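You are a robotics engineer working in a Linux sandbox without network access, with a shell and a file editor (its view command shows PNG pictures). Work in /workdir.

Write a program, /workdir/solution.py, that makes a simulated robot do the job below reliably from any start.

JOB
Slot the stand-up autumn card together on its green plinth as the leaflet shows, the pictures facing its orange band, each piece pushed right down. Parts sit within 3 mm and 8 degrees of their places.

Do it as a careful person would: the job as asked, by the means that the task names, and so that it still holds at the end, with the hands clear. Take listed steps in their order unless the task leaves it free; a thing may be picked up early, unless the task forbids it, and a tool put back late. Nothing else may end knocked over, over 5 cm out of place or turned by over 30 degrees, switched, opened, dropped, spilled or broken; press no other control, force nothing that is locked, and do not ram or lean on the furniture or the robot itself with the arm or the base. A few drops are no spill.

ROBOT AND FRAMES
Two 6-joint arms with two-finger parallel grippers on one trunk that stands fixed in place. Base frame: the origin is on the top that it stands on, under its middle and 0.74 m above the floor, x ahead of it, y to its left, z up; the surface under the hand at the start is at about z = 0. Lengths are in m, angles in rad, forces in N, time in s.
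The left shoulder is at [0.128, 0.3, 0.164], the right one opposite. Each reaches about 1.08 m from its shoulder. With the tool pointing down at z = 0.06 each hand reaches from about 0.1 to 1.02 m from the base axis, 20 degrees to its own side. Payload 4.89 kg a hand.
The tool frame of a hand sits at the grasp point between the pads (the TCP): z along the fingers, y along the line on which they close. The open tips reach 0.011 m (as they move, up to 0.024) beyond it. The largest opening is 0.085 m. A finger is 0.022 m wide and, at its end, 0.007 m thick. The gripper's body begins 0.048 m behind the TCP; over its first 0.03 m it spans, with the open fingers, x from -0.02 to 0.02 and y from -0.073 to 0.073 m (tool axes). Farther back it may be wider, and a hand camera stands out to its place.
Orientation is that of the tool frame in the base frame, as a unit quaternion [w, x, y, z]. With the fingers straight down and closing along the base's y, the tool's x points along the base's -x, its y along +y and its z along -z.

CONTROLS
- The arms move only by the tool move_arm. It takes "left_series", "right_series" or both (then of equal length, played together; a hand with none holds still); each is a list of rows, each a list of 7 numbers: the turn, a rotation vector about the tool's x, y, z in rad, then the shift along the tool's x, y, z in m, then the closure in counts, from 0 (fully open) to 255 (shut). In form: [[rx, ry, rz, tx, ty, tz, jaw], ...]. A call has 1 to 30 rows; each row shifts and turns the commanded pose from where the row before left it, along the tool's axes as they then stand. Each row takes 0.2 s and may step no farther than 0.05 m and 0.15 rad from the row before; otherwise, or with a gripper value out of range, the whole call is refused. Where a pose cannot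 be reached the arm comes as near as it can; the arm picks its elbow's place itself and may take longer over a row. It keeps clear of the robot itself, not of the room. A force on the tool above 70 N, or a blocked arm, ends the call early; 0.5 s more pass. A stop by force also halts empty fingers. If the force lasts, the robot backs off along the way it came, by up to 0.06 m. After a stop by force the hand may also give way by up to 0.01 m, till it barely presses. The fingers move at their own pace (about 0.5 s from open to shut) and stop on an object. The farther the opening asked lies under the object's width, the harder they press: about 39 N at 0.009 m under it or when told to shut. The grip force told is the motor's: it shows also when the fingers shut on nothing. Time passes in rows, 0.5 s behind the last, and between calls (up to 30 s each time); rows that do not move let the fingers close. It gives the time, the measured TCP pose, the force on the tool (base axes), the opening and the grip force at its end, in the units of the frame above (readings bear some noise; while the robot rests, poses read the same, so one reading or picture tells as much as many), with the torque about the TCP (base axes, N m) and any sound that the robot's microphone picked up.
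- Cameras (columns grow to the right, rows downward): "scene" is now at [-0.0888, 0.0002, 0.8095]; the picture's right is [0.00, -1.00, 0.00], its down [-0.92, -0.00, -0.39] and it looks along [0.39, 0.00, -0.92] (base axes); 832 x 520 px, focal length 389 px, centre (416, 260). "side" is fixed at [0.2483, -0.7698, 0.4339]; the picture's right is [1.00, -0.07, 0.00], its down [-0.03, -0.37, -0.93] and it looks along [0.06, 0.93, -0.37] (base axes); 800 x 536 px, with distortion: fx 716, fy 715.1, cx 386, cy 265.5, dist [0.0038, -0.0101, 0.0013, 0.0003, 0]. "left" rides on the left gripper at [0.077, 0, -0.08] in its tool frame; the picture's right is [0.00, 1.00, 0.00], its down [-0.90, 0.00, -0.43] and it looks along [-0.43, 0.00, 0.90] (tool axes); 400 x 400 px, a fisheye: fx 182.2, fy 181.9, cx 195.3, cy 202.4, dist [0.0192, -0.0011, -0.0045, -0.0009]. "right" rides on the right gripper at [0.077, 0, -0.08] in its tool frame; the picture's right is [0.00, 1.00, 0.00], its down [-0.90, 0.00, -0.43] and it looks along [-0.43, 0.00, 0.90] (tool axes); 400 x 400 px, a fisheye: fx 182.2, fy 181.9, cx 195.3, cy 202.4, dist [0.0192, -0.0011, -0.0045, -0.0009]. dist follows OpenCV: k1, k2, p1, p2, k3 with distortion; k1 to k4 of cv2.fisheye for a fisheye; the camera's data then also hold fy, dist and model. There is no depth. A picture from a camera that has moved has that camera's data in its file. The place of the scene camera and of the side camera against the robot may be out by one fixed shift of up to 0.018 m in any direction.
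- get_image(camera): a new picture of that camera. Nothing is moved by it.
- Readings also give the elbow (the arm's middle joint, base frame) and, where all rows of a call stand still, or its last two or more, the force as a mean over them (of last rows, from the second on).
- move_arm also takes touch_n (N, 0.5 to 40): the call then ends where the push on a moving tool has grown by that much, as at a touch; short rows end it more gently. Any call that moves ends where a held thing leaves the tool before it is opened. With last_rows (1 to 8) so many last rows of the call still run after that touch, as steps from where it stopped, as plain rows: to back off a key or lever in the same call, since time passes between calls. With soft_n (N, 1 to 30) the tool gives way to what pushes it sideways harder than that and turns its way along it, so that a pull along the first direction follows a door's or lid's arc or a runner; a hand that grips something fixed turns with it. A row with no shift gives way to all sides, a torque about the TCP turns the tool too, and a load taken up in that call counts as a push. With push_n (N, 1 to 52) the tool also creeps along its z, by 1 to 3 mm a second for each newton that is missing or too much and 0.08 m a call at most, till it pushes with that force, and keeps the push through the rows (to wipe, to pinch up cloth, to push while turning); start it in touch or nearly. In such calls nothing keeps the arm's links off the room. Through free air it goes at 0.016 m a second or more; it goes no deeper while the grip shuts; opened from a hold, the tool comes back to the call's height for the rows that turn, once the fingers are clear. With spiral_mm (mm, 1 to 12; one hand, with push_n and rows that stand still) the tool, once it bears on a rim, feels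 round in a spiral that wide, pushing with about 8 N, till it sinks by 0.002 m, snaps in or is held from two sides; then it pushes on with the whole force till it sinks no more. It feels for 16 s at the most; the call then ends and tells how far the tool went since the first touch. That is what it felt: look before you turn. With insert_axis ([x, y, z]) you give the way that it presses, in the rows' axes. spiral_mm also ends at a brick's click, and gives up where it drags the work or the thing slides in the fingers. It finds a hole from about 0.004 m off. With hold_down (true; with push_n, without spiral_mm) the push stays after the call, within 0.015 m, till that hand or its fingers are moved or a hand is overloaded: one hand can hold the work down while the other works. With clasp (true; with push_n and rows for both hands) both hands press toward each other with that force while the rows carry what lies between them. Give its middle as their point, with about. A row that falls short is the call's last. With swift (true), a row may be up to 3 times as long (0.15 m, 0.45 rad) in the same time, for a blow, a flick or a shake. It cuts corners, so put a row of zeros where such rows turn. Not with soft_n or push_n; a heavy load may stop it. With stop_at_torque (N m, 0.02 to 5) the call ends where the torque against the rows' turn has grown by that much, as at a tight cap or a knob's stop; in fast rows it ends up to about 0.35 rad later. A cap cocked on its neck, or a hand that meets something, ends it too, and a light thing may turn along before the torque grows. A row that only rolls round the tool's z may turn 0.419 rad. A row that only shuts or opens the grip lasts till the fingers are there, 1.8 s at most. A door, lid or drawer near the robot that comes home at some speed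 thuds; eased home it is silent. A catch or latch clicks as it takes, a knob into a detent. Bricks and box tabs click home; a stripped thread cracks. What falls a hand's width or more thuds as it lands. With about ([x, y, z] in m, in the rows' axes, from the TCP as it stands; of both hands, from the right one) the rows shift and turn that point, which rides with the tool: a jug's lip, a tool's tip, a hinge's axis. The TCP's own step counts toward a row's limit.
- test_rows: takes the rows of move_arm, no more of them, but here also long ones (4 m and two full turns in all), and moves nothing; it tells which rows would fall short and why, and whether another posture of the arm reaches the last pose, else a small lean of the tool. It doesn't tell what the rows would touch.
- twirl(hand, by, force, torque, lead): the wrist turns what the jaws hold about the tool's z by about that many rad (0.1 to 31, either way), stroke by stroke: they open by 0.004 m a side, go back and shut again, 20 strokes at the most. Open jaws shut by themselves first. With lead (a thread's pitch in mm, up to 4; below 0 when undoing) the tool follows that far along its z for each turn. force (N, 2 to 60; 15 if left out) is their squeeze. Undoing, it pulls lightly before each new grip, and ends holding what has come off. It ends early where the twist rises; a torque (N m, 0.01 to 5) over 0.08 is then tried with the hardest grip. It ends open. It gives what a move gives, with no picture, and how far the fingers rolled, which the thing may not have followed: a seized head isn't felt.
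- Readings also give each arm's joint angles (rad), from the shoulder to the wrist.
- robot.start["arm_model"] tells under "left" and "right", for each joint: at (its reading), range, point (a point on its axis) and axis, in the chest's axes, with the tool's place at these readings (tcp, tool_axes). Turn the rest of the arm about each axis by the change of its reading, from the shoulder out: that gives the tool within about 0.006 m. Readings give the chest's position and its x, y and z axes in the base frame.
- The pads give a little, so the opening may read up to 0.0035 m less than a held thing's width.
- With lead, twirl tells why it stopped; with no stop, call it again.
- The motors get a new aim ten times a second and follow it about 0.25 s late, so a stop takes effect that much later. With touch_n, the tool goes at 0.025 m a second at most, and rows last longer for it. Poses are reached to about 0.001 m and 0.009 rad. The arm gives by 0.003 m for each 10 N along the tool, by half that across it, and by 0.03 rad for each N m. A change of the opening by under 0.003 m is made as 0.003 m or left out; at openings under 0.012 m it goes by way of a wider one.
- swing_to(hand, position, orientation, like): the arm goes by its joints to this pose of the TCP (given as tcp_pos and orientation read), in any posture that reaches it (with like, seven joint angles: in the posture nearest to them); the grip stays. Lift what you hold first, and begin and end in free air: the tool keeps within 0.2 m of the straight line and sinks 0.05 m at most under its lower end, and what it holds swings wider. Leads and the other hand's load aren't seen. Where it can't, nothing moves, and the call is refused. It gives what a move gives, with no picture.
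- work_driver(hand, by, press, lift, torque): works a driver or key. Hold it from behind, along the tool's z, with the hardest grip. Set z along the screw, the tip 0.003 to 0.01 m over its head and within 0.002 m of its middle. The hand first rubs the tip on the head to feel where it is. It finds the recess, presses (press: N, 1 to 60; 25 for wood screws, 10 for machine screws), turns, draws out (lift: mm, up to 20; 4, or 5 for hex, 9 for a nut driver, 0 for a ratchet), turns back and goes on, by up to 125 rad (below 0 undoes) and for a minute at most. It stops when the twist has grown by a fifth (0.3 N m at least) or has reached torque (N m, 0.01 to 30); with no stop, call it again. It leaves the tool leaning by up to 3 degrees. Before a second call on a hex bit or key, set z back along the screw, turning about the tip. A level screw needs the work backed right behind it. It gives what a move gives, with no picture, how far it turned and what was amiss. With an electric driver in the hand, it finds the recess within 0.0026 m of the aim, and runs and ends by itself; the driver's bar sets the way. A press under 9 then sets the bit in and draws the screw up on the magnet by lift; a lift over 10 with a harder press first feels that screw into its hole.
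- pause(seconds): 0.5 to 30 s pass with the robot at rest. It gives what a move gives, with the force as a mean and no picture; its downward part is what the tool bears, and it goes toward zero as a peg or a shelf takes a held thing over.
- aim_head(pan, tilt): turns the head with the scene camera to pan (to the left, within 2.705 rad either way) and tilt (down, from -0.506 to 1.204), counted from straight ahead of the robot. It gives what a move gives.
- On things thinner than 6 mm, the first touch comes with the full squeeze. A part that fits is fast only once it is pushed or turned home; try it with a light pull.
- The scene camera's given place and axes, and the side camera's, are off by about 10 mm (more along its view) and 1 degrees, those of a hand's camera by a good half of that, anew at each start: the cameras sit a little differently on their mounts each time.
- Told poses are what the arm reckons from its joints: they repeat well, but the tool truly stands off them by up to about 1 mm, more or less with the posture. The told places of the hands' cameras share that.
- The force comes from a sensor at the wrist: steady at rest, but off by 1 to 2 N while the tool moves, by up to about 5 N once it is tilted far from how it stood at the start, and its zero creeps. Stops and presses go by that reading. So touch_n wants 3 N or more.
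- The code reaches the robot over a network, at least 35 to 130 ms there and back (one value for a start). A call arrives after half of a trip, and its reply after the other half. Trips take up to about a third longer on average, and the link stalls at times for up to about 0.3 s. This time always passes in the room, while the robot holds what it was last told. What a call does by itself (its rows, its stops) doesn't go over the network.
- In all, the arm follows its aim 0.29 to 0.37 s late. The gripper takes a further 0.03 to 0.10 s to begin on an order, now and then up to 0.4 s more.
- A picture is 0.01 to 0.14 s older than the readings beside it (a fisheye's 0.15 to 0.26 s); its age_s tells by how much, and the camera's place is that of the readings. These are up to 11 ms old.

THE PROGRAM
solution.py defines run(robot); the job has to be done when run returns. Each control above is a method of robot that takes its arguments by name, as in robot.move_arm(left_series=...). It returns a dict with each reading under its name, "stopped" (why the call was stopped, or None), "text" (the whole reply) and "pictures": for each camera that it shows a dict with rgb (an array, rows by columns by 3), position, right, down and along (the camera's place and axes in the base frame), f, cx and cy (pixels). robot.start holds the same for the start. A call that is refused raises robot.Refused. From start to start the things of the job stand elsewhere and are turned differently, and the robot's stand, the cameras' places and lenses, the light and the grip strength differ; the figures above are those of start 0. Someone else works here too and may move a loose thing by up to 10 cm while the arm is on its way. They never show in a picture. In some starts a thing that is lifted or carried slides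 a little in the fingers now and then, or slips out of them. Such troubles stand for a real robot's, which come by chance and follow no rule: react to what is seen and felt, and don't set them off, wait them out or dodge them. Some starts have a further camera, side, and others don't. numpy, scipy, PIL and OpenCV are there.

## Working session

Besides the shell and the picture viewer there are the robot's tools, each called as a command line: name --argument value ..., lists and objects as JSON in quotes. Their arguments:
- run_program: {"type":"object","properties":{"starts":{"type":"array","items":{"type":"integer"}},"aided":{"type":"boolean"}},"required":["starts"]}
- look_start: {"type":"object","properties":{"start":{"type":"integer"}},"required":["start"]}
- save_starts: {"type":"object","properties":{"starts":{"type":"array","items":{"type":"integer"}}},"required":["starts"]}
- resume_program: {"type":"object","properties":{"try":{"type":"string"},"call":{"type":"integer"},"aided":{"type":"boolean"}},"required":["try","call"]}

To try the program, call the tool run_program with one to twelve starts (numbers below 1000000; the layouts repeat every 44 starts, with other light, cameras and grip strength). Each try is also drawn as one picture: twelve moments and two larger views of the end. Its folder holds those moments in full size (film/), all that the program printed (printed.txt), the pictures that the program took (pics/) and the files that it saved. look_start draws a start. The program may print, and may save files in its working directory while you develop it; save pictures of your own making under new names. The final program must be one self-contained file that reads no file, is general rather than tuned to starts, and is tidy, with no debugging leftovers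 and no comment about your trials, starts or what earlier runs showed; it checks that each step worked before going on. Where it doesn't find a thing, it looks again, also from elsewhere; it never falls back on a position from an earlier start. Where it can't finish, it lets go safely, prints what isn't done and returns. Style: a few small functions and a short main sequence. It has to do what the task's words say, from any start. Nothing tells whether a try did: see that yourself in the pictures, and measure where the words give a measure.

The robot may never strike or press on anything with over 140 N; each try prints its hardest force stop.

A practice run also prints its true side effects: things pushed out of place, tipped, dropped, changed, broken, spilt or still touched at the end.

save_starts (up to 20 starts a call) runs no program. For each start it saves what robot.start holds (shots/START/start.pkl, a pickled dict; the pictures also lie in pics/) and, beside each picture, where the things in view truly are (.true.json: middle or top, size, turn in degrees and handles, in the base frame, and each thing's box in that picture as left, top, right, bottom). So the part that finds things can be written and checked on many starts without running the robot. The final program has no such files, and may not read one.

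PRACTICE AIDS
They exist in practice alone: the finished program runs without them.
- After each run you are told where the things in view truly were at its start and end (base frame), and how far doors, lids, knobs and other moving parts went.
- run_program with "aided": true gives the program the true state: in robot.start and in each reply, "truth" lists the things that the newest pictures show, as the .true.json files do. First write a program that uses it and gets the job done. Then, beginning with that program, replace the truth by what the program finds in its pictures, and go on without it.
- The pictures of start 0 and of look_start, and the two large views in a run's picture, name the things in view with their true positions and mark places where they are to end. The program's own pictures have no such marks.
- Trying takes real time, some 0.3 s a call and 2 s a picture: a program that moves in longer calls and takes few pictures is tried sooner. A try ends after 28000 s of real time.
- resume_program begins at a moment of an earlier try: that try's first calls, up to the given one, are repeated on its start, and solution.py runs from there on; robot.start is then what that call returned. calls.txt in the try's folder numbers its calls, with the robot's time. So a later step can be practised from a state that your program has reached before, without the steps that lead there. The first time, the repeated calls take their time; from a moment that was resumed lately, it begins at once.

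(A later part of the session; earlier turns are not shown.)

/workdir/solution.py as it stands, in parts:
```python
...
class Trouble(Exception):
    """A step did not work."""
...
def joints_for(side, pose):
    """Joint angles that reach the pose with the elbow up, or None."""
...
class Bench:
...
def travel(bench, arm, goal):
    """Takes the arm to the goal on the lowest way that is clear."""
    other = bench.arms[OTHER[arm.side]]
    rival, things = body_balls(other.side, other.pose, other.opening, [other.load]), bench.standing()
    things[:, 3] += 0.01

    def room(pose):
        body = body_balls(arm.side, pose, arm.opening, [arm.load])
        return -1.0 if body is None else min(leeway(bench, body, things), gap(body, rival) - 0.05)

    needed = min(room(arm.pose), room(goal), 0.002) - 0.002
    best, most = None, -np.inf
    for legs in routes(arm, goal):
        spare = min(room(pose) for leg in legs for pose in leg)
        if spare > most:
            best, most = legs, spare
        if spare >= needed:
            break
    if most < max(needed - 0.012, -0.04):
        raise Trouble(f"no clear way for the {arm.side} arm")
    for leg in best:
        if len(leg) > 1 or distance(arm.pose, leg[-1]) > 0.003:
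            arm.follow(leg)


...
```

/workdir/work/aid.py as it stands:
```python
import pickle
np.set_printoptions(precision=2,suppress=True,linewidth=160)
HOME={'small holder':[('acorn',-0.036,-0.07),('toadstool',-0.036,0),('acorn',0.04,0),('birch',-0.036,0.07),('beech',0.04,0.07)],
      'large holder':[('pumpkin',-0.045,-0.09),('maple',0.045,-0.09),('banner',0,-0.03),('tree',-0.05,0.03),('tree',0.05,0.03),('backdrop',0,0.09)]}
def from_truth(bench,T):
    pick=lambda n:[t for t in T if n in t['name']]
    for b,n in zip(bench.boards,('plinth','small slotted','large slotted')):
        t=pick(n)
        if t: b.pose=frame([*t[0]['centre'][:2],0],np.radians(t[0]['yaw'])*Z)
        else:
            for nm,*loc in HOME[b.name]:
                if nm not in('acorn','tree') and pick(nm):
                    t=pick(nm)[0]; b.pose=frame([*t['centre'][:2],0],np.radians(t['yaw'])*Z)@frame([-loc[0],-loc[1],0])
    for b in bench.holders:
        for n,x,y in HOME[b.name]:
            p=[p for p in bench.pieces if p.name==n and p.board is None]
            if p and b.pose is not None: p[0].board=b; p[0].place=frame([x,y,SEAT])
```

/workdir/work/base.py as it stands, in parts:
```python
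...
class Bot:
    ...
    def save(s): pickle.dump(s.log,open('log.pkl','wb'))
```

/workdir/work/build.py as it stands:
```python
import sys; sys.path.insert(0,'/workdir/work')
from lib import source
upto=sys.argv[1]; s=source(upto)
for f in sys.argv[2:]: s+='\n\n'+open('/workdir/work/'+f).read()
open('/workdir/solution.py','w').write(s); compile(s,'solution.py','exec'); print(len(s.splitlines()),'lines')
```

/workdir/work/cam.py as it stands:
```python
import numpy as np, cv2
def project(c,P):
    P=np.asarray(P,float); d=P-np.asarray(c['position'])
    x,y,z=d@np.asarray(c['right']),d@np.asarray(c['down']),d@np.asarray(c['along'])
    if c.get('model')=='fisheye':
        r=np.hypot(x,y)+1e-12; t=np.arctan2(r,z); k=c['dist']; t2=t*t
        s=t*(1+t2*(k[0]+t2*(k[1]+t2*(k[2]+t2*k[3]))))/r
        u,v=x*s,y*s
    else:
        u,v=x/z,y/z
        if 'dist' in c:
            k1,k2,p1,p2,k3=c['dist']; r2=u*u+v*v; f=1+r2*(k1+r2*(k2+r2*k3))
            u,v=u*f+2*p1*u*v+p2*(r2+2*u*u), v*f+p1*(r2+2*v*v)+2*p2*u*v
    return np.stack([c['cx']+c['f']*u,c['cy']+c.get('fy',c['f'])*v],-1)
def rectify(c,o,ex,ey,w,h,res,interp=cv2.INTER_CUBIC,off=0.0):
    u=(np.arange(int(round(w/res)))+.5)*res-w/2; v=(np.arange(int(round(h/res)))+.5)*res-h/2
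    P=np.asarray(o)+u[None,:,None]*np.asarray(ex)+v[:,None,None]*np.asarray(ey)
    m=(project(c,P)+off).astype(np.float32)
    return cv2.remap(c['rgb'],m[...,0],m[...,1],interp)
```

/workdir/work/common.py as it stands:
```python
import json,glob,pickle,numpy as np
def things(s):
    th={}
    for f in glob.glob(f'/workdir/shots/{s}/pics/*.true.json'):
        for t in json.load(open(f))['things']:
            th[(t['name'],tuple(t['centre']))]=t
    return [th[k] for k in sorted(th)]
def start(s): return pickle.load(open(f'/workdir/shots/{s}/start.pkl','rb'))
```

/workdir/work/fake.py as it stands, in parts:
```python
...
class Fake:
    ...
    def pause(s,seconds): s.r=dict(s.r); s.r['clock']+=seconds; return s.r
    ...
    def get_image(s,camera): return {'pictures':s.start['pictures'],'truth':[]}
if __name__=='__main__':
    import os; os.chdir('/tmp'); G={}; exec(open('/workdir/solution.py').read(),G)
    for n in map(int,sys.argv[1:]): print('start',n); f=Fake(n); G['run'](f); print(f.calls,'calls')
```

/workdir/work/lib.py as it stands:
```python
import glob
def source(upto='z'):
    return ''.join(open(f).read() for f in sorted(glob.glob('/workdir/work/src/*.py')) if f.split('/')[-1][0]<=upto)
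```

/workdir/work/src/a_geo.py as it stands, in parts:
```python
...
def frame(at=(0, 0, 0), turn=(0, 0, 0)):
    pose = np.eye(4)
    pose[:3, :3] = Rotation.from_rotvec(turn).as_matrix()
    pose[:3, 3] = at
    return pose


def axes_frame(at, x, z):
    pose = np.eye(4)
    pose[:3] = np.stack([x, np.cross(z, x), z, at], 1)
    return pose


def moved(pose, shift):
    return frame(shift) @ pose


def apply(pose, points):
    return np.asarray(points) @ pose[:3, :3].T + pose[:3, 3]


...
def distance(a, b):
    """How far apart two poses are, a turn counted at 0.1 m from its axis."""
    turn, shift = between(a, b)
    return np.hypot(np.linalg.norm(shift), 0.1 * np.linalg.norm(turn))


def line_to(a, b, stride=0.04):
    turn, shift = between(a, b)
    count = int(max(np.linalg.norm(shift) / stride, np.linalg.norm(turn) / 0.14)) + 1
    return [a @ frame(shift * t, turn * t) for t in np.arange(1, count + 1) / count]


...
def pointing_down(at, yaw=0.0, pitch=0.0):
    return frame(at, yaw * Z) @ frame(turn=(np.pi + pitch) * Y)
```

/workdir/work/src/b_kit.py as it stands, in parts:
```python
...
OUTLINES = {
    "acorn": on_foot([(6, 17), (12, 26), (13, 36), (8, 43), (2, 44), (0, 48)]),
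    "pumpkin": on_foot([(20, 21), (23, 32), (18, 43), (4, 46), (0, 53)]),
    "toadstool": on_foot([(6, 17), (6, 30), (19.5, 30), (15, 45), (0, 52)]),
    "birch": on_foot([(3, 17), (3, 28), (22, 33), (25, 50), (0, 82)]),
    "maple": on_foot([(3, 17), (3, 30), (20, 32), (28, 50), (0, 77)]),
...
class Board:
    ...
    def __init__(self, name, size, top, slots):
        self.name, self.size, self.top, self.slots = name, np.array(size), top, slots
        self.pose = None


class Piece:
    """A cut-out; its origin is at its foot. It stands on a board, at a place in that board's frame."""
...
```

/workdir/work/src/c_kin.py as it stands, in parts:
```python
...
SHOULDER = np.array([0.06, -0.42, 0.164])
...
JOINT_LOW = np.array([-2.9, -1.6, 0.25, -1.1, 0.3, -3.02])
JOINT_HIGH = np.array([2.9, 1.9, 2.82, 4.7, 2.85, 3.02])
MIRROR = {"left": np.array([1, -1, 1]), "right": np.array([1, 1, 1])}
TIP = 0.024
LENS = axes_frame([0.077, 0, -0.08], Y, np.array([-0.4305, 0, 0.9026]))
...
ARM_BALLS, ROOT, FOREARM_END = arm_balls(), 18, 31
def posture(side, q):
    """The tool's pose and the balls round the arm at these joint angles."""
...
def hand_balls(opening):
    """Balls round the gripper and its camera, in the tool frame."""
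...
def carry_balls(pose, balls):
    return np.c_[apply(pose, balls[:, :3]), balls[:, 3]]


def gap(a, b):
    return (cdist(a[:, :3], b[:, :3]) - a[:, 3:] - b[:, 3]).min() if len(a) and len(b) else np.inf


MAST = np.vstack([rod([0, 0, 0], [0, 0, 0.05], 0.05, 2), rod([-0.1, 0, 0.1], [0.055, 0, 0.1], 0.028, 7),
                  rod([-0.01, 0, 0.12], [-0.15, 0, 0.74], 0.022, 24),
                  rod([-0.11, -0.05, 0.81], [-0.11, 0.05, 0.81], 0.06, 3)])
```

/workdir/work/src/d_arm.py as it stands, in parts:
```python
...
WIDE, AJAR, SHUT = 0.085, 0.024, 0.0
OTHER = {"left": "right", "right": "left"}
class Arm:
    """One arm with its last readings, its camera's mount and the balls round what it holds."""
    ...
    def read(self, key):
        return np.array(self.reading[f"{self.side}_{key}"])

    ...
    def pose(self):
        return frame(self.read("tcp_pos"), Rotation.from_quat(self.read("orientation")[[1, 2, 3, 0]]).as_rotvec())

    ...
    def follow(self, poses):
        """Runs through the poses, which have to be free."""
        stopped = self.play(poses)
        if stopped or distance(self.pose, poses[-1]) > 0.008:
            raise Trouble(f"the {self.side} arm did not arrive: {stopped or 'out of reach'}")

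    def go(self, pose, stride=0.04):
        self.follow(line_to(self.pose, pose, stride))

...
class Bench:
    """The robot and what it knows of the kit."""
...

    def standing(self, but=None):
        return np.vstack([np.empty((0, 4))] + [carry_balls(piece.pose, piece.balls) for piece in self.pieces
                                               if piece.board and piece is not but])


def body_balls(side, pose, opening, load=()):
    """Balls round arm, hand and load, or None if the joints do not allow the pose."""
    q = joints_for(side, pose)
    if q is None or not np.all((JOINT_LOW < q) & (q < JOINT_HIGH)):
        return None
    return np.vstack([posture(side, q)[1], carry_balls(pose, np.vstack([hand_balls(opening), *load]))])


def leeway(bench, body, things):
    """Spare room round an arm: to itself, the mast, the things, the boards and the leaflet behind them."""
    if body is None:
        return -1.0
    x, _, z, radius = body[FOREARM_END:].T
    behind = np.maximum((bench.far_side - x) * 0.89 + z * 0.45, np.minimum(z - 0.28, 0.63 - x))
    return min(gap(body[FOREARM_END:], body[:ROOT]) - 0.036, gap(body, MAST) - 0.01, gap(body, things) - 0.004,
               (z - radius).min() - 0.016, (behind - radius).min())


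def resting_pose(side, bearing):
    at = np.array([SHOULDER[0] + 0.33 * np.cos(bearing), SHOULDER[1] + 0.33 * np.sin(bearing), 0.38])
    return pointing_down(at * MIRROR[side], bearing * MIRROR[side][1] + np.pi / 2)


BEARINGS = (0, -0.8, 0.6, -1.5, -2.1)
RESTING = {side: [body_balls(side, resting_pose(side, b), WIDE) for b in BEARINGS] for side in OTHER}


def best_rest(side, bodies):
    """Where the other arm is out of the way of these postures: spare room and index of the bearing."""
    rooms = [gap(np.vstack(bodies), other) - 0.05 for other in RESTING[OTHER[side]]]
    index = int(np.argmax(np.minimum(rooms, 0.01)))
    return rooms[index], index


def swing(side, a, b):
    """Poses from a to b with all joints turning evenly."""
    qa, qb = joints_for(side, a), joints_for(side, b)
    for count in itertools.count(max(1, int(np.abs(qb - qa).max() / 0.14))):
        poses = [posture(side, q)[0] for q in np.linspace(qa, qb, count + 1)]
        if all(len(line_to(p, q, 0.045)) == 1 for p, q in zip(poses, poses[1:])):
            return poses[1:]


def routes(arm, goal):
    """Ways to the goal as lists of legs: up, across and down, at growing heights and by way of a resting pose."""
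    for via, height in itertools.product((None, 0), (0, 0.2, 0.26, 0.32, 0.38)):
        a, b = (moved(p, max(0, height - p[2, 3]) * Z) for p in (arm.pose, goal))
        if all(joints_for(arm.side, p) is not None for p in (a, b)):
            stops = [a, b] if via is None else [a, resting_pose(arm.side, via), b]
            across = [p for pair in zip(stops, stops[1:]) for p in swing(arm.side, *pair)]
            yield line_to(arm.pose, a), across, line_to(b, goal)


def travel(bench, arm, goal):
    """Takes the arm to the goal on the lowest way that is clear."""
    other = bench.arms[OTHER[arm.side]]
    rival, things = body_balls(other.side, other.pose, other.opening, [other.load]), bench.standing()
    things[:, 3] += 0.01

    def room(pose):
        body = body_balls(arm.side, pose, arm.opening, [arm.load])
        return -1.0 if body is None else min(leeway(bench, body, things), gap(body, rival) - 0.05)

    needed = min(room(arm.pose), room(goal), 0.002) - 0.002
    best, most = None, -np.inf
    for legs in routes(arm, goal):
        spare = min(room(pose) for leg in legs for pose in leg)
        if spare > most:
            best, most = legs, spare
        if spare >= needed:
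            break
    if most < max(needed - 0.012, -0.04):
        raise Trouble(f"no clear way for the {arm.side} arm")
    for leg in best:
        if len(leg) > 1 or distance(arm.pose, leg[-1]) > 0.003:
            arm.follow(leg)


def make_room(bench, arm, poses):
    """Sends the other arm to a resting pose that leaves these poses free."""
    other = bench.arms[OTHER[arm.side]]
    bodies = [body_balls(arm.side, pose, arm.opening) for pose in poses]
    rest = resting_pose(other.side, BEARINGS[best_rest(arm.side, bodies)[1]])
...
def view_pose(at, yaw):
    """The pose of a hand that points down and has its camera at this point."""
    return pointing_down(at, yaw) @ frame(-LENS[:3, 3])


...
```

View /workdir/work/a.png

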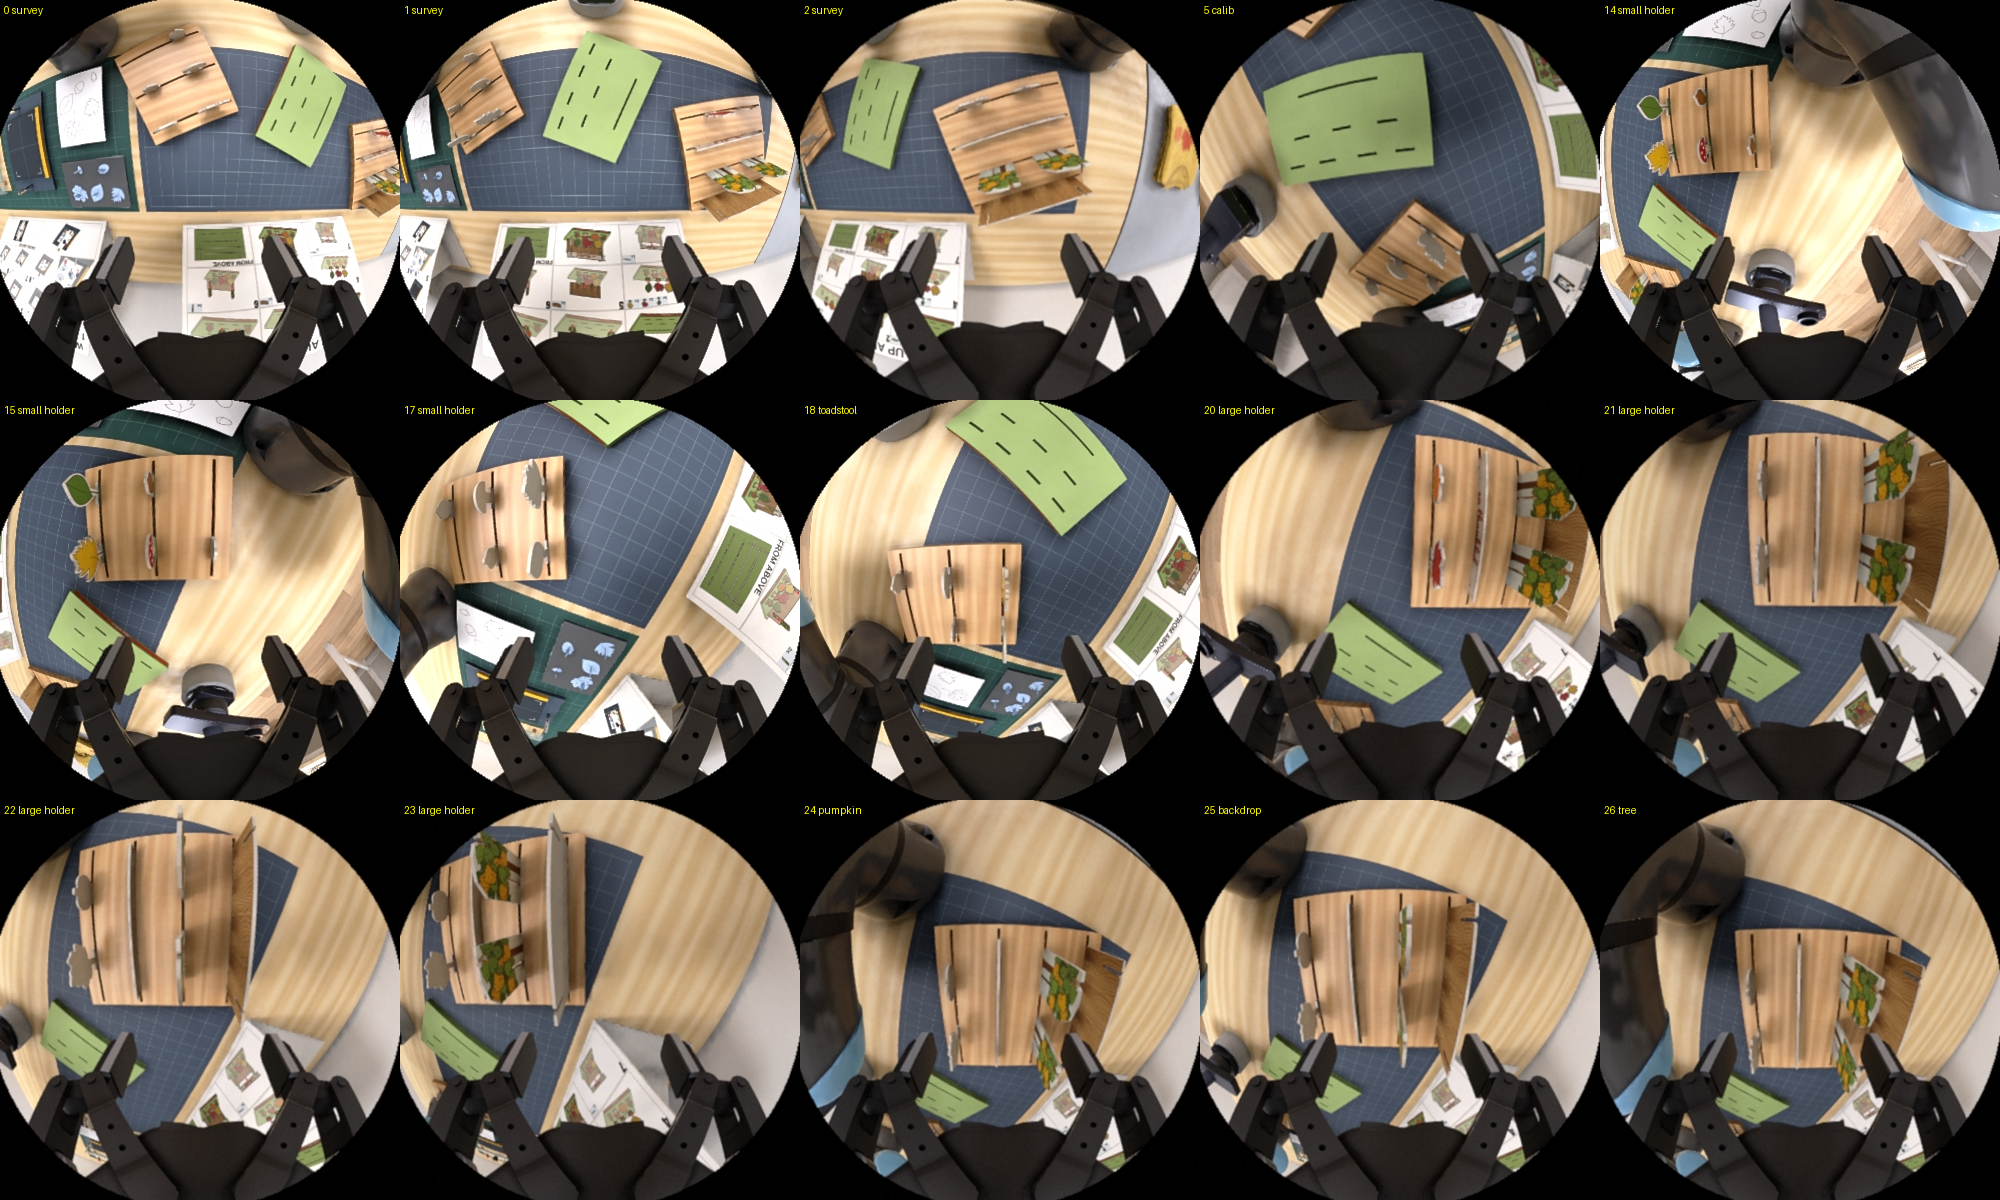

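```bash
cd /workdir/work; cat > exp8.py <<'E'
def run(robot):
    bench=Bench(robot); log=[]; T=list(robot.start['truth']); L,R=bench.arms['left'],bench.arms['right']
    side=robot.start['pictures']['side']; a=L if side['position'][1]>0 else R
    def shot(cam,tag):
        a.reading=robot.pause(seconds=0.5)
        r=robot.get_image(camera=cam)
        log.append((tag,cam,r['pictures'][cam],{k:v for k,v in a.reading.items() if k not in('pictures','truth')},r['truth']))
    for b in (L,R): b.go(moved(b.pose,(0.38-b.pose[2,3])*Z)); b.go(moved(b.pose,min(0,0.45-b.pose[0,3])*X))
    for b in (L,R): travel(bench,b,resting_pose(b.side,0))
    from_truth(bench,T); bench.far_side=0.45
    spots=[(x,y) for x in(0.40,0.33) for y in(-0.2,-0.1,0.0,0.1)]+[(0.25,-0.08),(0.25,0.05),(0.35,0.0)]
    done=set()
    for pc in bench.pieces:
        if pc.name in done or (pc.board is bench.holders[0])!=(a is R): continue
        done.add(pc.name)
        try:
            best=None
            for lean in(0,0.2,-0.2,0.4,-0.4):
                for flip in(0,np.pi):
                    grip=pointing_down([0,0,pc.height-(0.009 if pc.name!='tree' else 0.012)],flip,lean)@frame(-TIP*Z)
                    if pc.name=='tree': grip=moved(grip,-0.008*X)
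                    bs=[body_balls(a.side,moved(pc.pose@grip,h*Z),AJAR) for h in(0,0.1)]
                    m=min(min(leeway(bench,b,bench.standing(pc)) for b in bs),0)
                    if best is None or m>best[0]: best=(m,grip)
            grip=best[1]; g=pc.pose@grip; a.opening=AJAR
            travel(bench,a,moved(g,0.04*Z)); a.go(g); a.go(g); a.grip(SHUT); print(pc.name,best[0],a.read('grip_width'))
            pc.board=None; a.load=carry_balls(np.linalg.inv(grip),pc.balls)
            a.go(moved(g,0.02*Z),0.005); a.go(moved(g,0.2*Z))
            d=0.25 if pc.name not in('backdrop','banner') else 0.3
            for f in(0,np.pi):
                P=axes_frame(side['position']+side['along']*d,side['right'],-side['down'])@frame([0,0,-pc.height/2],f*Z)
                try:
                    a.follow(line_to(a.pose,moved(a.pose,(0.36-a.pose[2,3])*Z))); a.follow(swing(a.side,a.pose,P@grip)); shot('side',(pc.name,f,grip))
                except Trouble as e: print(pc.name,f,e)
            x,y=spots.pop(0); 
            q=pointing_down([x,y,pc.height+0.03],0.3*len(spots))
            a.follow(swing(a.side,a.pose,moved(q,0.15*Z))); a.go(q); a.grip(WIDE); a.load=np.empty((0,4)); a.go(moved(q,0.15*Z))
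        except Trouble as e: print('TROUBLE',pc.name,e)
    for y in(-0.15,0,0.12):
        a.follow(swing(a.side,a.pose,view_pose([0.3,y,0.3],0))); shot(a.side,'lying')
    pickle.dump(log,open('log.pkl','wb'))
E
python build.py d aid.py exp8.py; python - <<'E'
import sys; sys.path.insert(0,'/workdir/work')
from common import *
for s in range(48):
    p=start(s)['pictures']
    if 'side' in p:
        pl=[t for t in things(s) if 'plinth' in t['name']][0]
        print(s,p['side']['position'].round(2),round(p['side']['f']),pl['centre'],end=' | ')
E
```

```text
462 lines
0 [ 0.25 -0.77  0.43] 716 [0.208, 0.008, 0.007] | 1 [-0.35 -0.36  1.48] 740 [0.235, 0.352, 0.007] | 2 [-0.13 -0.71  0.65] 612 [0.332, -0.052, 0.007] | 3 [ 0.1  -0.85  0.44] 740 [0.22, -0.027, 0.007] | 4 [-0.02 -0.07  1.  ] 511 [0.182, 0.036, 0.007] | 5 [ 0.04 -0.82  0.41] 740 [0.395, -0.043, 0.007] | 6 [ 0.08 -0.66  0.44] 740 [0.312, 0.058, 0.007] | 7 [-0.03 -0.83  0.45] 740 [0.237, -0.044, 0.007] | 8 [-0.05  1.33  0.44] 740 [0.34, 0.484, 0.007] | 9 [ 0.04 -0.8   0.45] 740 [0.235, -0.032, 0.007] | 10 [ 0.28 -0.76  0.55] 713 [0.228, 0.015, 0.007] | 11 [ 0.32 -0.92  0.5 ] 671 [0.216, -0.106, 0.007] | 12 [-0.25 -0.98  0.82] 740 [0.277, -0.038, 0.007] | 13 [ 0.56 -0.72  0.41] 740 [0.208, -0.007, 0.007] | 14 [ 0.23 -0.81  0.33] 740 [0.297, 0.028, 0.007] | 15 [ 0.27 -0.94  0.37] 740 [0.288, -0.081, 0.007] | 16 [ 0.52 -0.65  0.41] 740 [0.232, 0.058, 0.007] | 17 [-0.   -0.7   0.52] 699 [0.292, -0.01, 0.007] | 18 [ 0.03 -0.12  0.89] 679 [0.334, 0.469, 0.007] | 19 [ 0.1  -0.8   0.47] 716 [0.191, -0.068, 0.007] | 20 [ 0.03 -0.77  0.48] 740 [0.364, -0.033, 0.007] | 21 [ 0.53 -0.75  0.52] 673 [0.335, -0.048, 0.007] | 22 [0.08 0.78 0.31] 740 [0.262, -0.092, 0.007] | 23 [0.41 1.15 0.45] 740 [0.342, -0.075, 0.007] | 24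 [0.46 0.79 0.33] 740 [0.255, -0.044, 0.007] | 25 [ 0.46 -0.75  0.41] 709 [0.21, -0.007, 0.007] | 26 [0.24 0.85 0.42] 580 [0.187, -0.051, 0.007] | 27 [0.33 0.85 0.42] 740 [0.15, -0.087, 0.007] | 28 [0.05 0.75 0.48] 692 [0.327, -0.044, 0.007] | 29 [ 0.1  -0.86  0.36] 740 [0.337, -0.058, 0.007] | 30 [ 0.3  -0.66  0.36] 685 [0.283, 0.076, 0.007] | 31 [0.07 0.76 0.52] 671 [0.338, -0.05, 0.007] | 32 [ 0.38 -0.88  0.48] 734 [0.298, -0.087, 0.007] | 33 [ 0.36 -0.9   0.45] 740 [0.345, -0.049, 0.007] | 34 [ 0.1  -0.84  0.46] 740 [0.237, -0.048, 0.007] | 35 [ 0.09 -0.81  0.48] 679 [0.259, -0.05, 0.007] | 36 [ 0.2  -0.86  0.39] 733 [0.331, -0.059, 0.007] | 37 [0.37 0.9  0.46] 740 [0.291, 0.009, 0.007] | 38 [ 0.23 -0.73  0.4 ] 740 [0.261, 0.08, 0.007] | 39 [ 0.54 -0.8   0.31] 740 [0.317, -0.046, 0.007] | 40 [0.03 0.86 0.52] 685 [0.335, -0.021, 0.007] | 41 [ 0.53 -0.81  0.45] 740 [0.265, -0.036, 0.007] | 42 [0.24 0.93 0.46] 607 [0.237, -0.044, 0.007] | 43 [ 0.52 -0.77  0.3 ] 740 [0.196, -0.067, 0.007] | 44 [ 0.27 -0.8   0.39] 740 [0.208, 0.008, 0.007] | 45 [0.51 1.26 0.54] 740 [0.234, 0.352, 0.007] | 46 [ 0.21 -0.81  0.51] 709 [0.332, -0.052, 0.007] | 47 [0.04 0.74 0.52] 648 [0.22, -0.027, 0.007] | 
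```

```bash
cd /workdir/work; python fake.py 32 37 2>&1 | tail -20
```

```text
start 32
acorn 0 0.0852
toadstool 0 0.0852
birch 0 0.0852
beech 0 0.0852
70 calls
start 37
pumpkin 0 0.0851
maple 0 0.0851
backdrop 0 0.0851
TROUBLE tree no clear way for the left arm
TROUBLE banner no clear way for the left arm
55 calls
```

```bash
cd /workdir/work; cat > t2.py <<'E'
import sys; sys.path.insert(0,'/workdir/work')
from fake import *
G={}; src=open('/workdir/solution.py').read().replace('''        raise Trouble(f"no clear way for the {arm.side} arm")''','''        print(needed,most,arm.pose[:3,3],goal[:3,3],[[round(room(p)*1e3) for p in l] for l in best],[np.round(joints_for(arm.side,l[-1]),2) for l in best])
        raise Trouble(f"no clear way for the {arm.side} arm")''')
import os; os.chdir('/tmp'); exec(src,G); G['run'](Fake(37))
E
python t2.py
```

```text
pumpkin 0 0.0851
maple 0 0.0851
backdrop 0 0.0851
-1.002 -1.0 [ 0.4  -0.    0.28] [0.37 0.34 0.17] [[-1000], [133, 132, 127, 122, 117, 114, 111, 108, 107, 106, 106, 105, 104, 104, 104, 104, 105, 106, 107, 108, 107, 102, 98, 91, 83, 77, 70, 64, 56, 48, 42, 36, 30, 26, 22, 18, 16], [16]] [array([0.64, 0.09, 1.66, 1.75, 1.57, 3.04]), array([-0.18, -0.42,  2.35,  1.93,  1.57, -2.24]), array([-0.18, -0.42,  2.35,  1.93,  1.57, -2.24])]
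TROUBLE tree no clear way for the left arm
-1.002 -1.0 [ 0.4  -0.    0.28] [0.29 0.32 0.09] [[-1000], [134, 135, 130, 126, 123, 120, 118, 117, 117, 117, 118, 119, 116, 106, 97, 88, 80, 72, 64, 56, 48, 40, 32, 24, 14, 4, -4, -9, -15, -9, -9, -8, -6, -4, -3, -2, -4], [-4]] [array([0.64, 0.09, 1.66, 1.75, 1.57, 3.04]), array([-0.15, -0.56,  2.64,  2.08,  1.57, -2.21]), array([-0.15, -0.56,  2.64,  2.08,  1.57, -2.21])]
TROUBLE banner no clear way for the left arm
```

```bash
cd /workdir/work; python - <<'E'
s=open('src/d_arm.py').read()
a=s.index('    def standing(self, but=None):'); b=s.index('def swing(side, a, b):')
s=s[:a]+'''    def standing(self, but=None):
        """Balls round the standing pieces. The far half of a holder counts as full until it has been searched."""
        balls = [carry_balls(piece.pose, piece.balls) for piece in self.pieces if piece.board and piece is not but]
        for holder in self.holders:
            if holder.pose is not None and not holder.searched:
                tops = apply(holder.pose, [(t * length, y, 0.115) for _, y, length in holder.slots
                                           for t in np.linspace(-0.4, 0.4, 12)])
                balls += [(*top, 0.005) for top in tops if top[0] > holder.pose[0, 3]]
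        return np.vstack([np.empty((0, 4))] + balls)


class Stance:
    """An arm with its tool at a pose: the joint angles, and balls round arm, hand and load."""

    def __init__(self, side, pose, opening=AJAR, *load):
        self.q, self.balls = joints_for(side, pose), np.empty((0, 4))
        if self.q is not None:
            self.balls = np.vstack([posture(side, self.q)[1],
                                    carry_balls(pose, np.vstack([hand_balls(opening), *load]))])

    def leeway(self, bench, things, floor=0.016):
        """Spare room to the joints' ends, the robot, the things, the boards and the leaflet behind them."""
        if self.q is None:
            return -1.0
        x, _, z, radius = self.balls[FOREARM_END:].T
        behind = np.maximum((bench.far_side - x) * 0.89 + z * 0.45, np.minimum(z - 0.28, 0.63 - x))
        return min(0.3 * np.minimum(self.q - JOINT_LOW, JOINT_HIGH - self.q).min(),
                   gap(self.balls[FOREARM_END:], self.balls[:ROOT]) - 0.036, gap(self.balls, MAST) - 0.01,
                   gap(self.balls, things) - 0.004, (z - radius).min() - floor, (behind - radius).min())


def resting_pose(side, bearing):
    at = np.array([SHOULDER[0] + 0.33 * np.cos(bearing), SHOULDER[1] + 0.33 * np.sin(bearing), 0.38])
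    return pointing_down(at * MIRROR[side], bearing * MIRROR[side][1] + np.pi / 2)


BEARINGS = (0.2, -0.3, 0.6, -0.9, -1.5, -2.1)
RESTING = {side: [Stance(side, resting_pose(side, bearing), WIDE) for bearing in BEARINGS] for side in OTHER}


def sweep_room(arm, stances, things):
    """Spare room of the shoulder, which swings low over the table, on its way to these stances."""
    pans = [joints_for(arm.side, arm.pose)[0]] + [stance.q[0] for stance in stances]
    balls = [(*(SHOULDER + reach * np.array([-np.sin(pan), np.cos(pan), 0])) * MIRROR[arm.side], 0.062)
             for pan in np.arange(min(pans), max(pans) + 0.04, 0.08) for reach in (0.12, 0.155)]
    return gap(np.array(balls), things) - 0.004


def best_rest(bench, arm, stances, things):
    """Where the other arm is out of the way of these stances: the spare room and its pose."""
    other, balls = bench.arms[OTHER[arm.side]], np.vstack([stance.balls for stance in stances])
    rests = sorted(zip(RESTING[other.side], BEARINGS),
                   key=lambda rest: distance(other.pose, resting_pose(other.side, rest[1])) > 0.02)
    best = (-np.inf, None)
    for stance, bearing in rests:
        room = min(gap(balls, stance.balls) - 0.05, sweep_room(other, [stance], things), 0.005)
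        if room > best[0]:
            best = (room, resting_pose(other.side, bearing))
        if room == 0.005:
            break
    return best


def room_for(bench, arm, stances, things):
    """The least spare room at these stances, up to 5 mm."""
    room = min(stance.leeway(bench, things) for stance in stances)
    if room < -0.03:
        return room
    return min(room, sweep_room(arm, stances, things), best_rest(bench, arm, stances, things)[0])


def is_free(bench, arm, pose):
    return room_for(bench, arm, [Stance(arm.side, pose, arm.opening, arm.load)], bench.standing()) > 0.002


def make_room(bench, arm, poses):
    """Sends the other arm to a resting pose that leaves these poses free."""
    other = bench.arms[OTHER[arm.side]]
    rest = best_rest(bench, arm, [Stance(arm.side, pose, arm.opening) for pose in poses], bench.standing())[1]
    if distance(other.pose, rest) > 0.02:
        travel(bench, other, rest)


'''+s[b:]
a=s.index('def travel(bench')
s=s[:a]+'''def travel(bench, arm, goal):
    """Takes the arm to the goal on the lowest way that is clear."""
    other = bench.arms[OTHER[arm.side]]
    rival, things = Stance(other.side, other.pose, other.opening, other.load).balls, bench.standing()

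    def room(pose, margin):
        stance = Stance(arm.side, pose, arm.opening, arm.load)
        return min(stance.leeway(bench, things), gap(stance.balls, rival) - 0.05,
                   gap(stance.balls[FOREARM_END:], things) - margin)

    needed = min(room(arm.pose, 0), room(goal, 0), 0.002) - 0.002
    best, most = None, -np.inf
    for legs in routes(arm, goal):
        spare = min(room(pose, margin) for leg, margin in zip(legs, (0, 0.015, 0)) for pose in leg)
        if spare > most:
            best, most = legs, spare
        if spare >= needed:
            break
    if most < max(needed - 0.012, -0.1):
        raise Trouble(f"no clear way for the {arm.side} arm")
    for leg in best:
        if len(leg) > 1 or distance(arm.pose, leg[-1]) > 0.003:
            arm.follow(leg)


def view_pose(at, yaw):
    """The pose of a hand that points down and has its camera at this point."""
    return pointing_down(at, yaw) @ frame(-LENS[:3, 3])
'''
s=s.replace("resting_pose(arm.side, via)","resting_pose(arm.side, via)").replace("itertools.product((None, 0),","itertools.product((None, BEARINGS[0]),")
open('src/d_arm.py','w').write(s)
s=open('src/b_kit.py').read().replace("        self.pose = None\n\n\nclass Piece","        self.pose, self.searched = None, False\n\n\nclass Piece"); open('src/b_kit.py','w').write(s)
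s=open('aid.py').read().replace("    for b in bench.holders:\n","    for b in bench.holders:\n        b.searched=True\n"); open('aid.py','w').write(s)
s=open('exp8.py').read().replace("bs=[body_balls(","bs=[Stance(").replace("leeway(bench,b,bench.standing(pc))","b.leeway(bench,bench.standing(pc))").replace("resting_pose(b.side,0)","resting_pose(b.side,0.2)"); open('exp8.py','w').write(s)
E
python build.py d aid.py exp8.py;  python fake.py 32 37 2>&1 | tail -20
```

```text
493 lines
start 32
acorn 0 0.0852
toadstool 0 0.0852
birch 0 0.0852
beech 0 0.0852
70 calls
start 37
pumpkin 0 0.0851
maple 0 0.0851
backdrop 0 0.0851
tree 0 0.0851
banner 0 0.0851
87 calls
```

run_program --starts '[32,37]' --aided true

```text
start 32: the program ran to its end; ended at 185 s after 93 calls; force stops 0; side effects: none; picture: runs/012_start32/film.png
truly, at the start (base frame, m): green slotted plinth middle [0.298, -0.087, 0.007], turned -174.0 degrees; yellow birch leaf cut-out middle [0.306, -0.27, 0.046], turned -94.0 degrees; red maple leaf cut-out middle [0.104, 0.123, 0.044], turned -100.0 degrees; green beech leaf cut-out middle [0.301, -0.346, 0.047], turned -94.0 degrees; acorn cut-out middle [0.167, -0.261, 0.029], turned -94.0 degrees; acorn cut-out middle [0.231, -0.341, 0.029], turned -94.0 degrees; pumpkin cut-out middle [0.119, 0.212, 0.031], turned -100.0 degrees; toadstool cut-out middle [0.236, -0.265, 0.031], turned -94.0 degrees; woodgrain backdrop middle [0.289, 0.138, 0.053], turned -100.0 degrees; tree panel middle [0.241, 0.202, 0.063], turned -100.0 degrees; tree panel middle [0.224, 0.103, 0.063], turned -100.0 degrees; greeting banner middle [0.171, 0.157, 0.02], turned -100.0 degrees; leaflet middle [0.559, 0.07, 0.133], turned -94.0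 degrees; blue birch mask middle [0.446, -0.418, 0.016], turned -65.0 degrees; blue beech mask middle [0.44, -0.466, 0.016], turned -80.0 degrees; blue large acorn mask middle [0.388, -0.438, 0.016], turned -105.0 degrees
truly, at the end (base frame, m): green slotted plinth middle [0.298, -0.087, 0.007], turned -174.0 degrees; yellow birch leaf cut-out middle [0.369, 0.013, 0.009], turned 116.0 degrees; red maple leaf cut-out middle [0.104, 0.123, 0.044], turned -100.0 degrees; green beech leaf cut-out middle [0.361, 0.078, 0.002], turned 117.0 degrees; acorn cut-out middle [0.392, -0.199, 0.024], turned -8.0 degrees; acorn cut-out middle [0.231, -0.341, 0.029], turned -94.0 degrees; pumpkin cut-out middle [0.119, 0.212, 0.031], turned -100.0 degrees; toadstool cut-out middle [0.4, -0.102, 0.04], turned 155.0 degrees; woodgrain backdrop middle [0.289, 0.138, 0.053], turned -100.0 degrees; tree panel middle [0.241, 0.202, 0.063], turned -100.0 degrees; tree panel middle [0.224, 0.103, 0.063], turned -100.0 degrees; greeting banner middle [0.171, 0.157, 0.02], turned -100.0 degrees; leaflet middle [0.559, 0.07, 0.133], turned -94.0 degrees; large slotted holder middle [0.2, 0.153, 0.008], turned -100.0 degrees
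acorn 0 0.0028
toadstool 0 0.0032
birch 0 0.0028
beech 0 0.0028

start 37: the program ran to its end; ended at 157 s after 81 calls; force stops 0; side effects: none; picture: runs/012_start37/film.png
truly, at the start (base frame, m): green slotted plinth middle [0.291, 0.009, 0.007], turned -28.0 degrees; yellow birch leaf cut-out middle [0.402, -0.193, 0.046], turned -96.0 degrees; red maple leaf cut-out middle [0.22, 0.308, 0.044], turned -118.0 degrees; green beech leaf cut-out middle [0.395, -0.268, 0.047], turned -96.0 degrees; acorn cut-out middle [0.263, -0.178, 0.029], turned -96.0 degrees; acorn cut-out middle [0.325, -0.261, 0.029], turned -96.0 degrees; pumpkin cut-out middle [0.263, 0.387, 0.031], turned -118.0 degrees; toadstool cut-out middle [0.333, -0.186, 0.031], turned -96.0 degrees; woodgrain backdrop middle [0.4, 0.262, 0.053], turned -118.0 degrees; tree panel middle [0.375, 0.339, 0.063], turned -118.0 degrees; tree panel middle [0.328, 0.251, 0.063], turned -118.0 degrees; greeting banner middle [0.294, 0.319, 0.02], turned -118.0 degrees; leaflet middle [0.561, -0.087, 0.133], turned -93.0 degrees; large slotted holder middle [0.32, 0.305, 0.008], turned -118.0 degrees; folded yellow t-shirt middle [0.307, 0.735, 0.031], turned -89.0 degrees; folded yellow t-shirt middle [0.31, 0.739, 0.01], turned -91.0 degrees
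truly, at the end (base frame, m): green slotted plinth middle [0.291, 0.009, 0.007], turned -28.0 degrees; yellow birch leaf cut-out middle [0.408, -0.181, 0.032], turned -104.0 degrees; red maple leaf cut-out middle [0.376, -0.152, 0.018], turned -143.0 degrees; green beech leaf cut-out middle [0.401, -0.26, 0.047], turned -95.0 degrees; acorn cut-out middle [0.267, -0.174, 0.029], turned -94.0 degrees; acorn cut-out middle [0.331, -0.255, 0.029], turned -94.0 degrees; pumpkin cut-out middle [0.262, 0.386, 0.031], turned -118.0 degrees; toadstool cut-out middle [0.337, -0.182, 0.031], turned -93.0 degrees; woodgrain backdrop middle [0.4, 0.262, 0.053], turned -118.0 degrees; tree panel middle [0.377, -0.144, 0.02], turned 159.0 degrees; tree panel middle [0.328, 0.25, 0.063], turned -118.0 degrees; greeting banner middle [0.401, 0.011, 0.016], turned -54.0 degrees; large slotted holder middle [0.321, 0.305, 0.008], turned -118.0 degrees; leaflet middle [0.564, -0.088, 0.133], turned -92.0 degrees; blue large acorn mask middle [0.388, -0.388, 0.016], turned -105.0 degrees; blue birch mask middle [0.446, -0.368, 0.016], turned -65.0 degrees
pumpkin 0 0.0029
TROUBLE pumpkin the left arm did not arrive: stopped in row 4 (left hand): the held thing left the tool; the commanded pose is now the measured one
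maple 0 0.0029
TROUBLE maple the left arm did not arrive: out of reach
TROUBLE backdrop the left arm did not arrive: out of reach
tree 0 0.0029
banner 0 0.0029
```

```bash
cd /workdir; cut -c1-260 runs/012_start37/calls.txt | sed -n 1,48p; ls runs/012_start37; grep -n -i "pumpkin" runs/008_start24/printed.txt | head -3; sed -n 1,6p runs/008_start24/printed.txt
```

```text
1 1.6 s move_arm
2 2.5 s move_arm
3 3.5 s move_arm
4 4.4 s move_arm
5 7.3 s move_arm
6 11.8 s move_arm
7 18.0 s move_arm
8 19.1 s move_arm
9 20.1 s move_arm
10 21.4 s move_arm
11 22.7 s move_arm
12 24.1 s move_arm
13 26.1 s move_arm
14 27.2 s move_arm
15 28.1 s move_arm
16 29.1 s move_arm
17 30.4 s move_arm
18 31.9 s move_arm
19 33.7 s move_arm
20 34.8 s move_arm
21 41.6 s move_arm
22 43.6 s move_arm
23 44.7 s pause
24 44.7 s get_image
25 45.9 s move_arm
26 51.3 s move_arm
27 52.3 s pause
28 52.4 s get_image
29 59.2 s move_arm
30 60.8 s move_arm
31 62.2 s move_arm
32 63.5 s move_arm
33 67.9 s move_arm
34 69.2 s move_arm
35 70.3 s move_arm
36 71.3 s move_arm
37 72.6 s move_arm
38 74.2 s move_arm
39 75.9 s move_arm
40 76.9 s move_arm
41 83.7 s move_arm
42 85.6 s move_arm
43 86.7 s pause
44 86.7 s get_image
45 87.9 s move_arm
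46 93.3 s move_arm
47 94.3 s pause
48 94.4 s get_image
calls.txt
film
film.png
log.pkl
pics
printed.txt
solution.py
1:grip pumpkin cut-out [176.7 271.9 161.2] [-0.1 -0.1  0.4] 0.0 20.0 None
grip pumpkin cut-out [176.7 271.9 161.2] [-0.1 -0.1  0.4] 0.0 20.0 None
shown [368.9 492.6 291.8] [-0.2 -0.1  0. ] 0.0 19.6 None
back [176.6 272.  161. ] [-0.3 -0.1  0. ] 0.0 20.0 None
grip red maple leaf cut-out [202.9 185.7  77.7] [ 0.1 -0.4  0.3] 0.0031 21.0 None
shown [368.9 492.6 304.2] [-0.2 -0.8 -0.3] 0.0029 21.1 None
stopped stopped in row 1 (left hand): the force on the tool changed by as much as was asked; the commanded pose now lies on the row's line, as far along as the tool got
```

View /workdir/runs/012_start37/film.png

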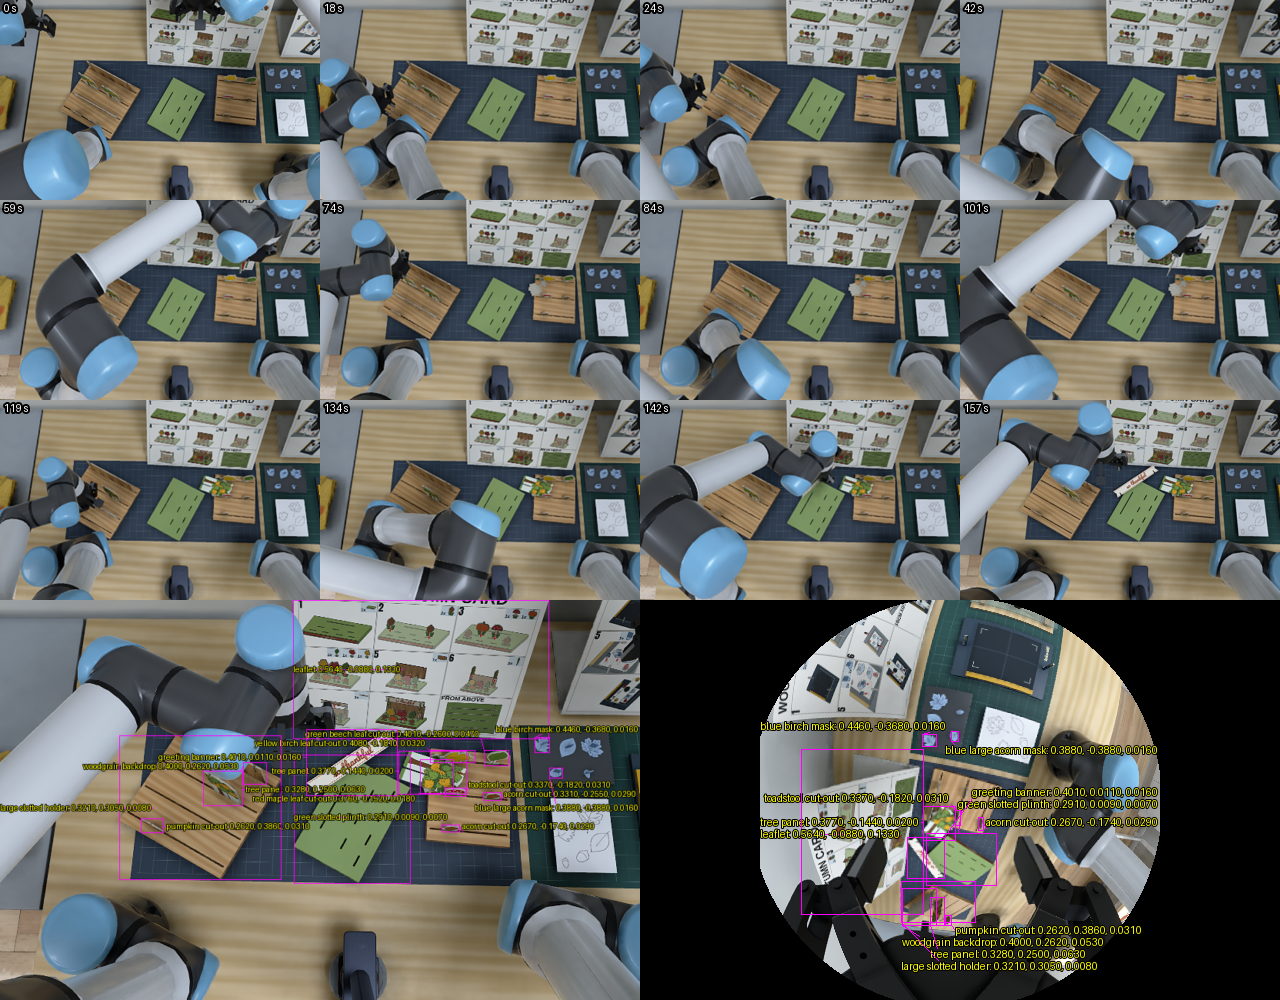

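```bash
cd /workdir; cat > work/sil.py <<'E'
import sys; sys.path.insert(0,'/workdir/work')
from lib import source; exec(source('d'))
import pickle
from cam import rectify
from PIL import Image, ImageDraw
S={}
for r,H in(('012_start32','right'),('012_start37','left')):
    for tag,cam,c,rd,tr in pickle.load(open(f'/workdir/runs/{r}/log.pkl','rb')):
        if cam!='side': continue
        class R: start=rd
        S[tag[0],tag[1]>0]=(c,Arm(R,H).pose@np.linalg.inv(tag[2]))
if __name__=='__main__':
  M=Image.new('RGB',(2000,1000)); x=y=0
  for n in('acorn','toadstool','birch','beech','maple'):
    for b in(0,1):
        c,P=S[n,bool(b)]; h=max(z for _,z in OUTLINES[n])/1000
        im=rectify(c,apply(P,[0,0,h/2]),P[:3,0],-P[:3,2],0.08,0.1,0.0002); M.paste(Image.fromarray(im),(x,500*b))
    x+=400
  M.save('work/a.png')
E
python work/sil.py
```

```text
(no output)
```

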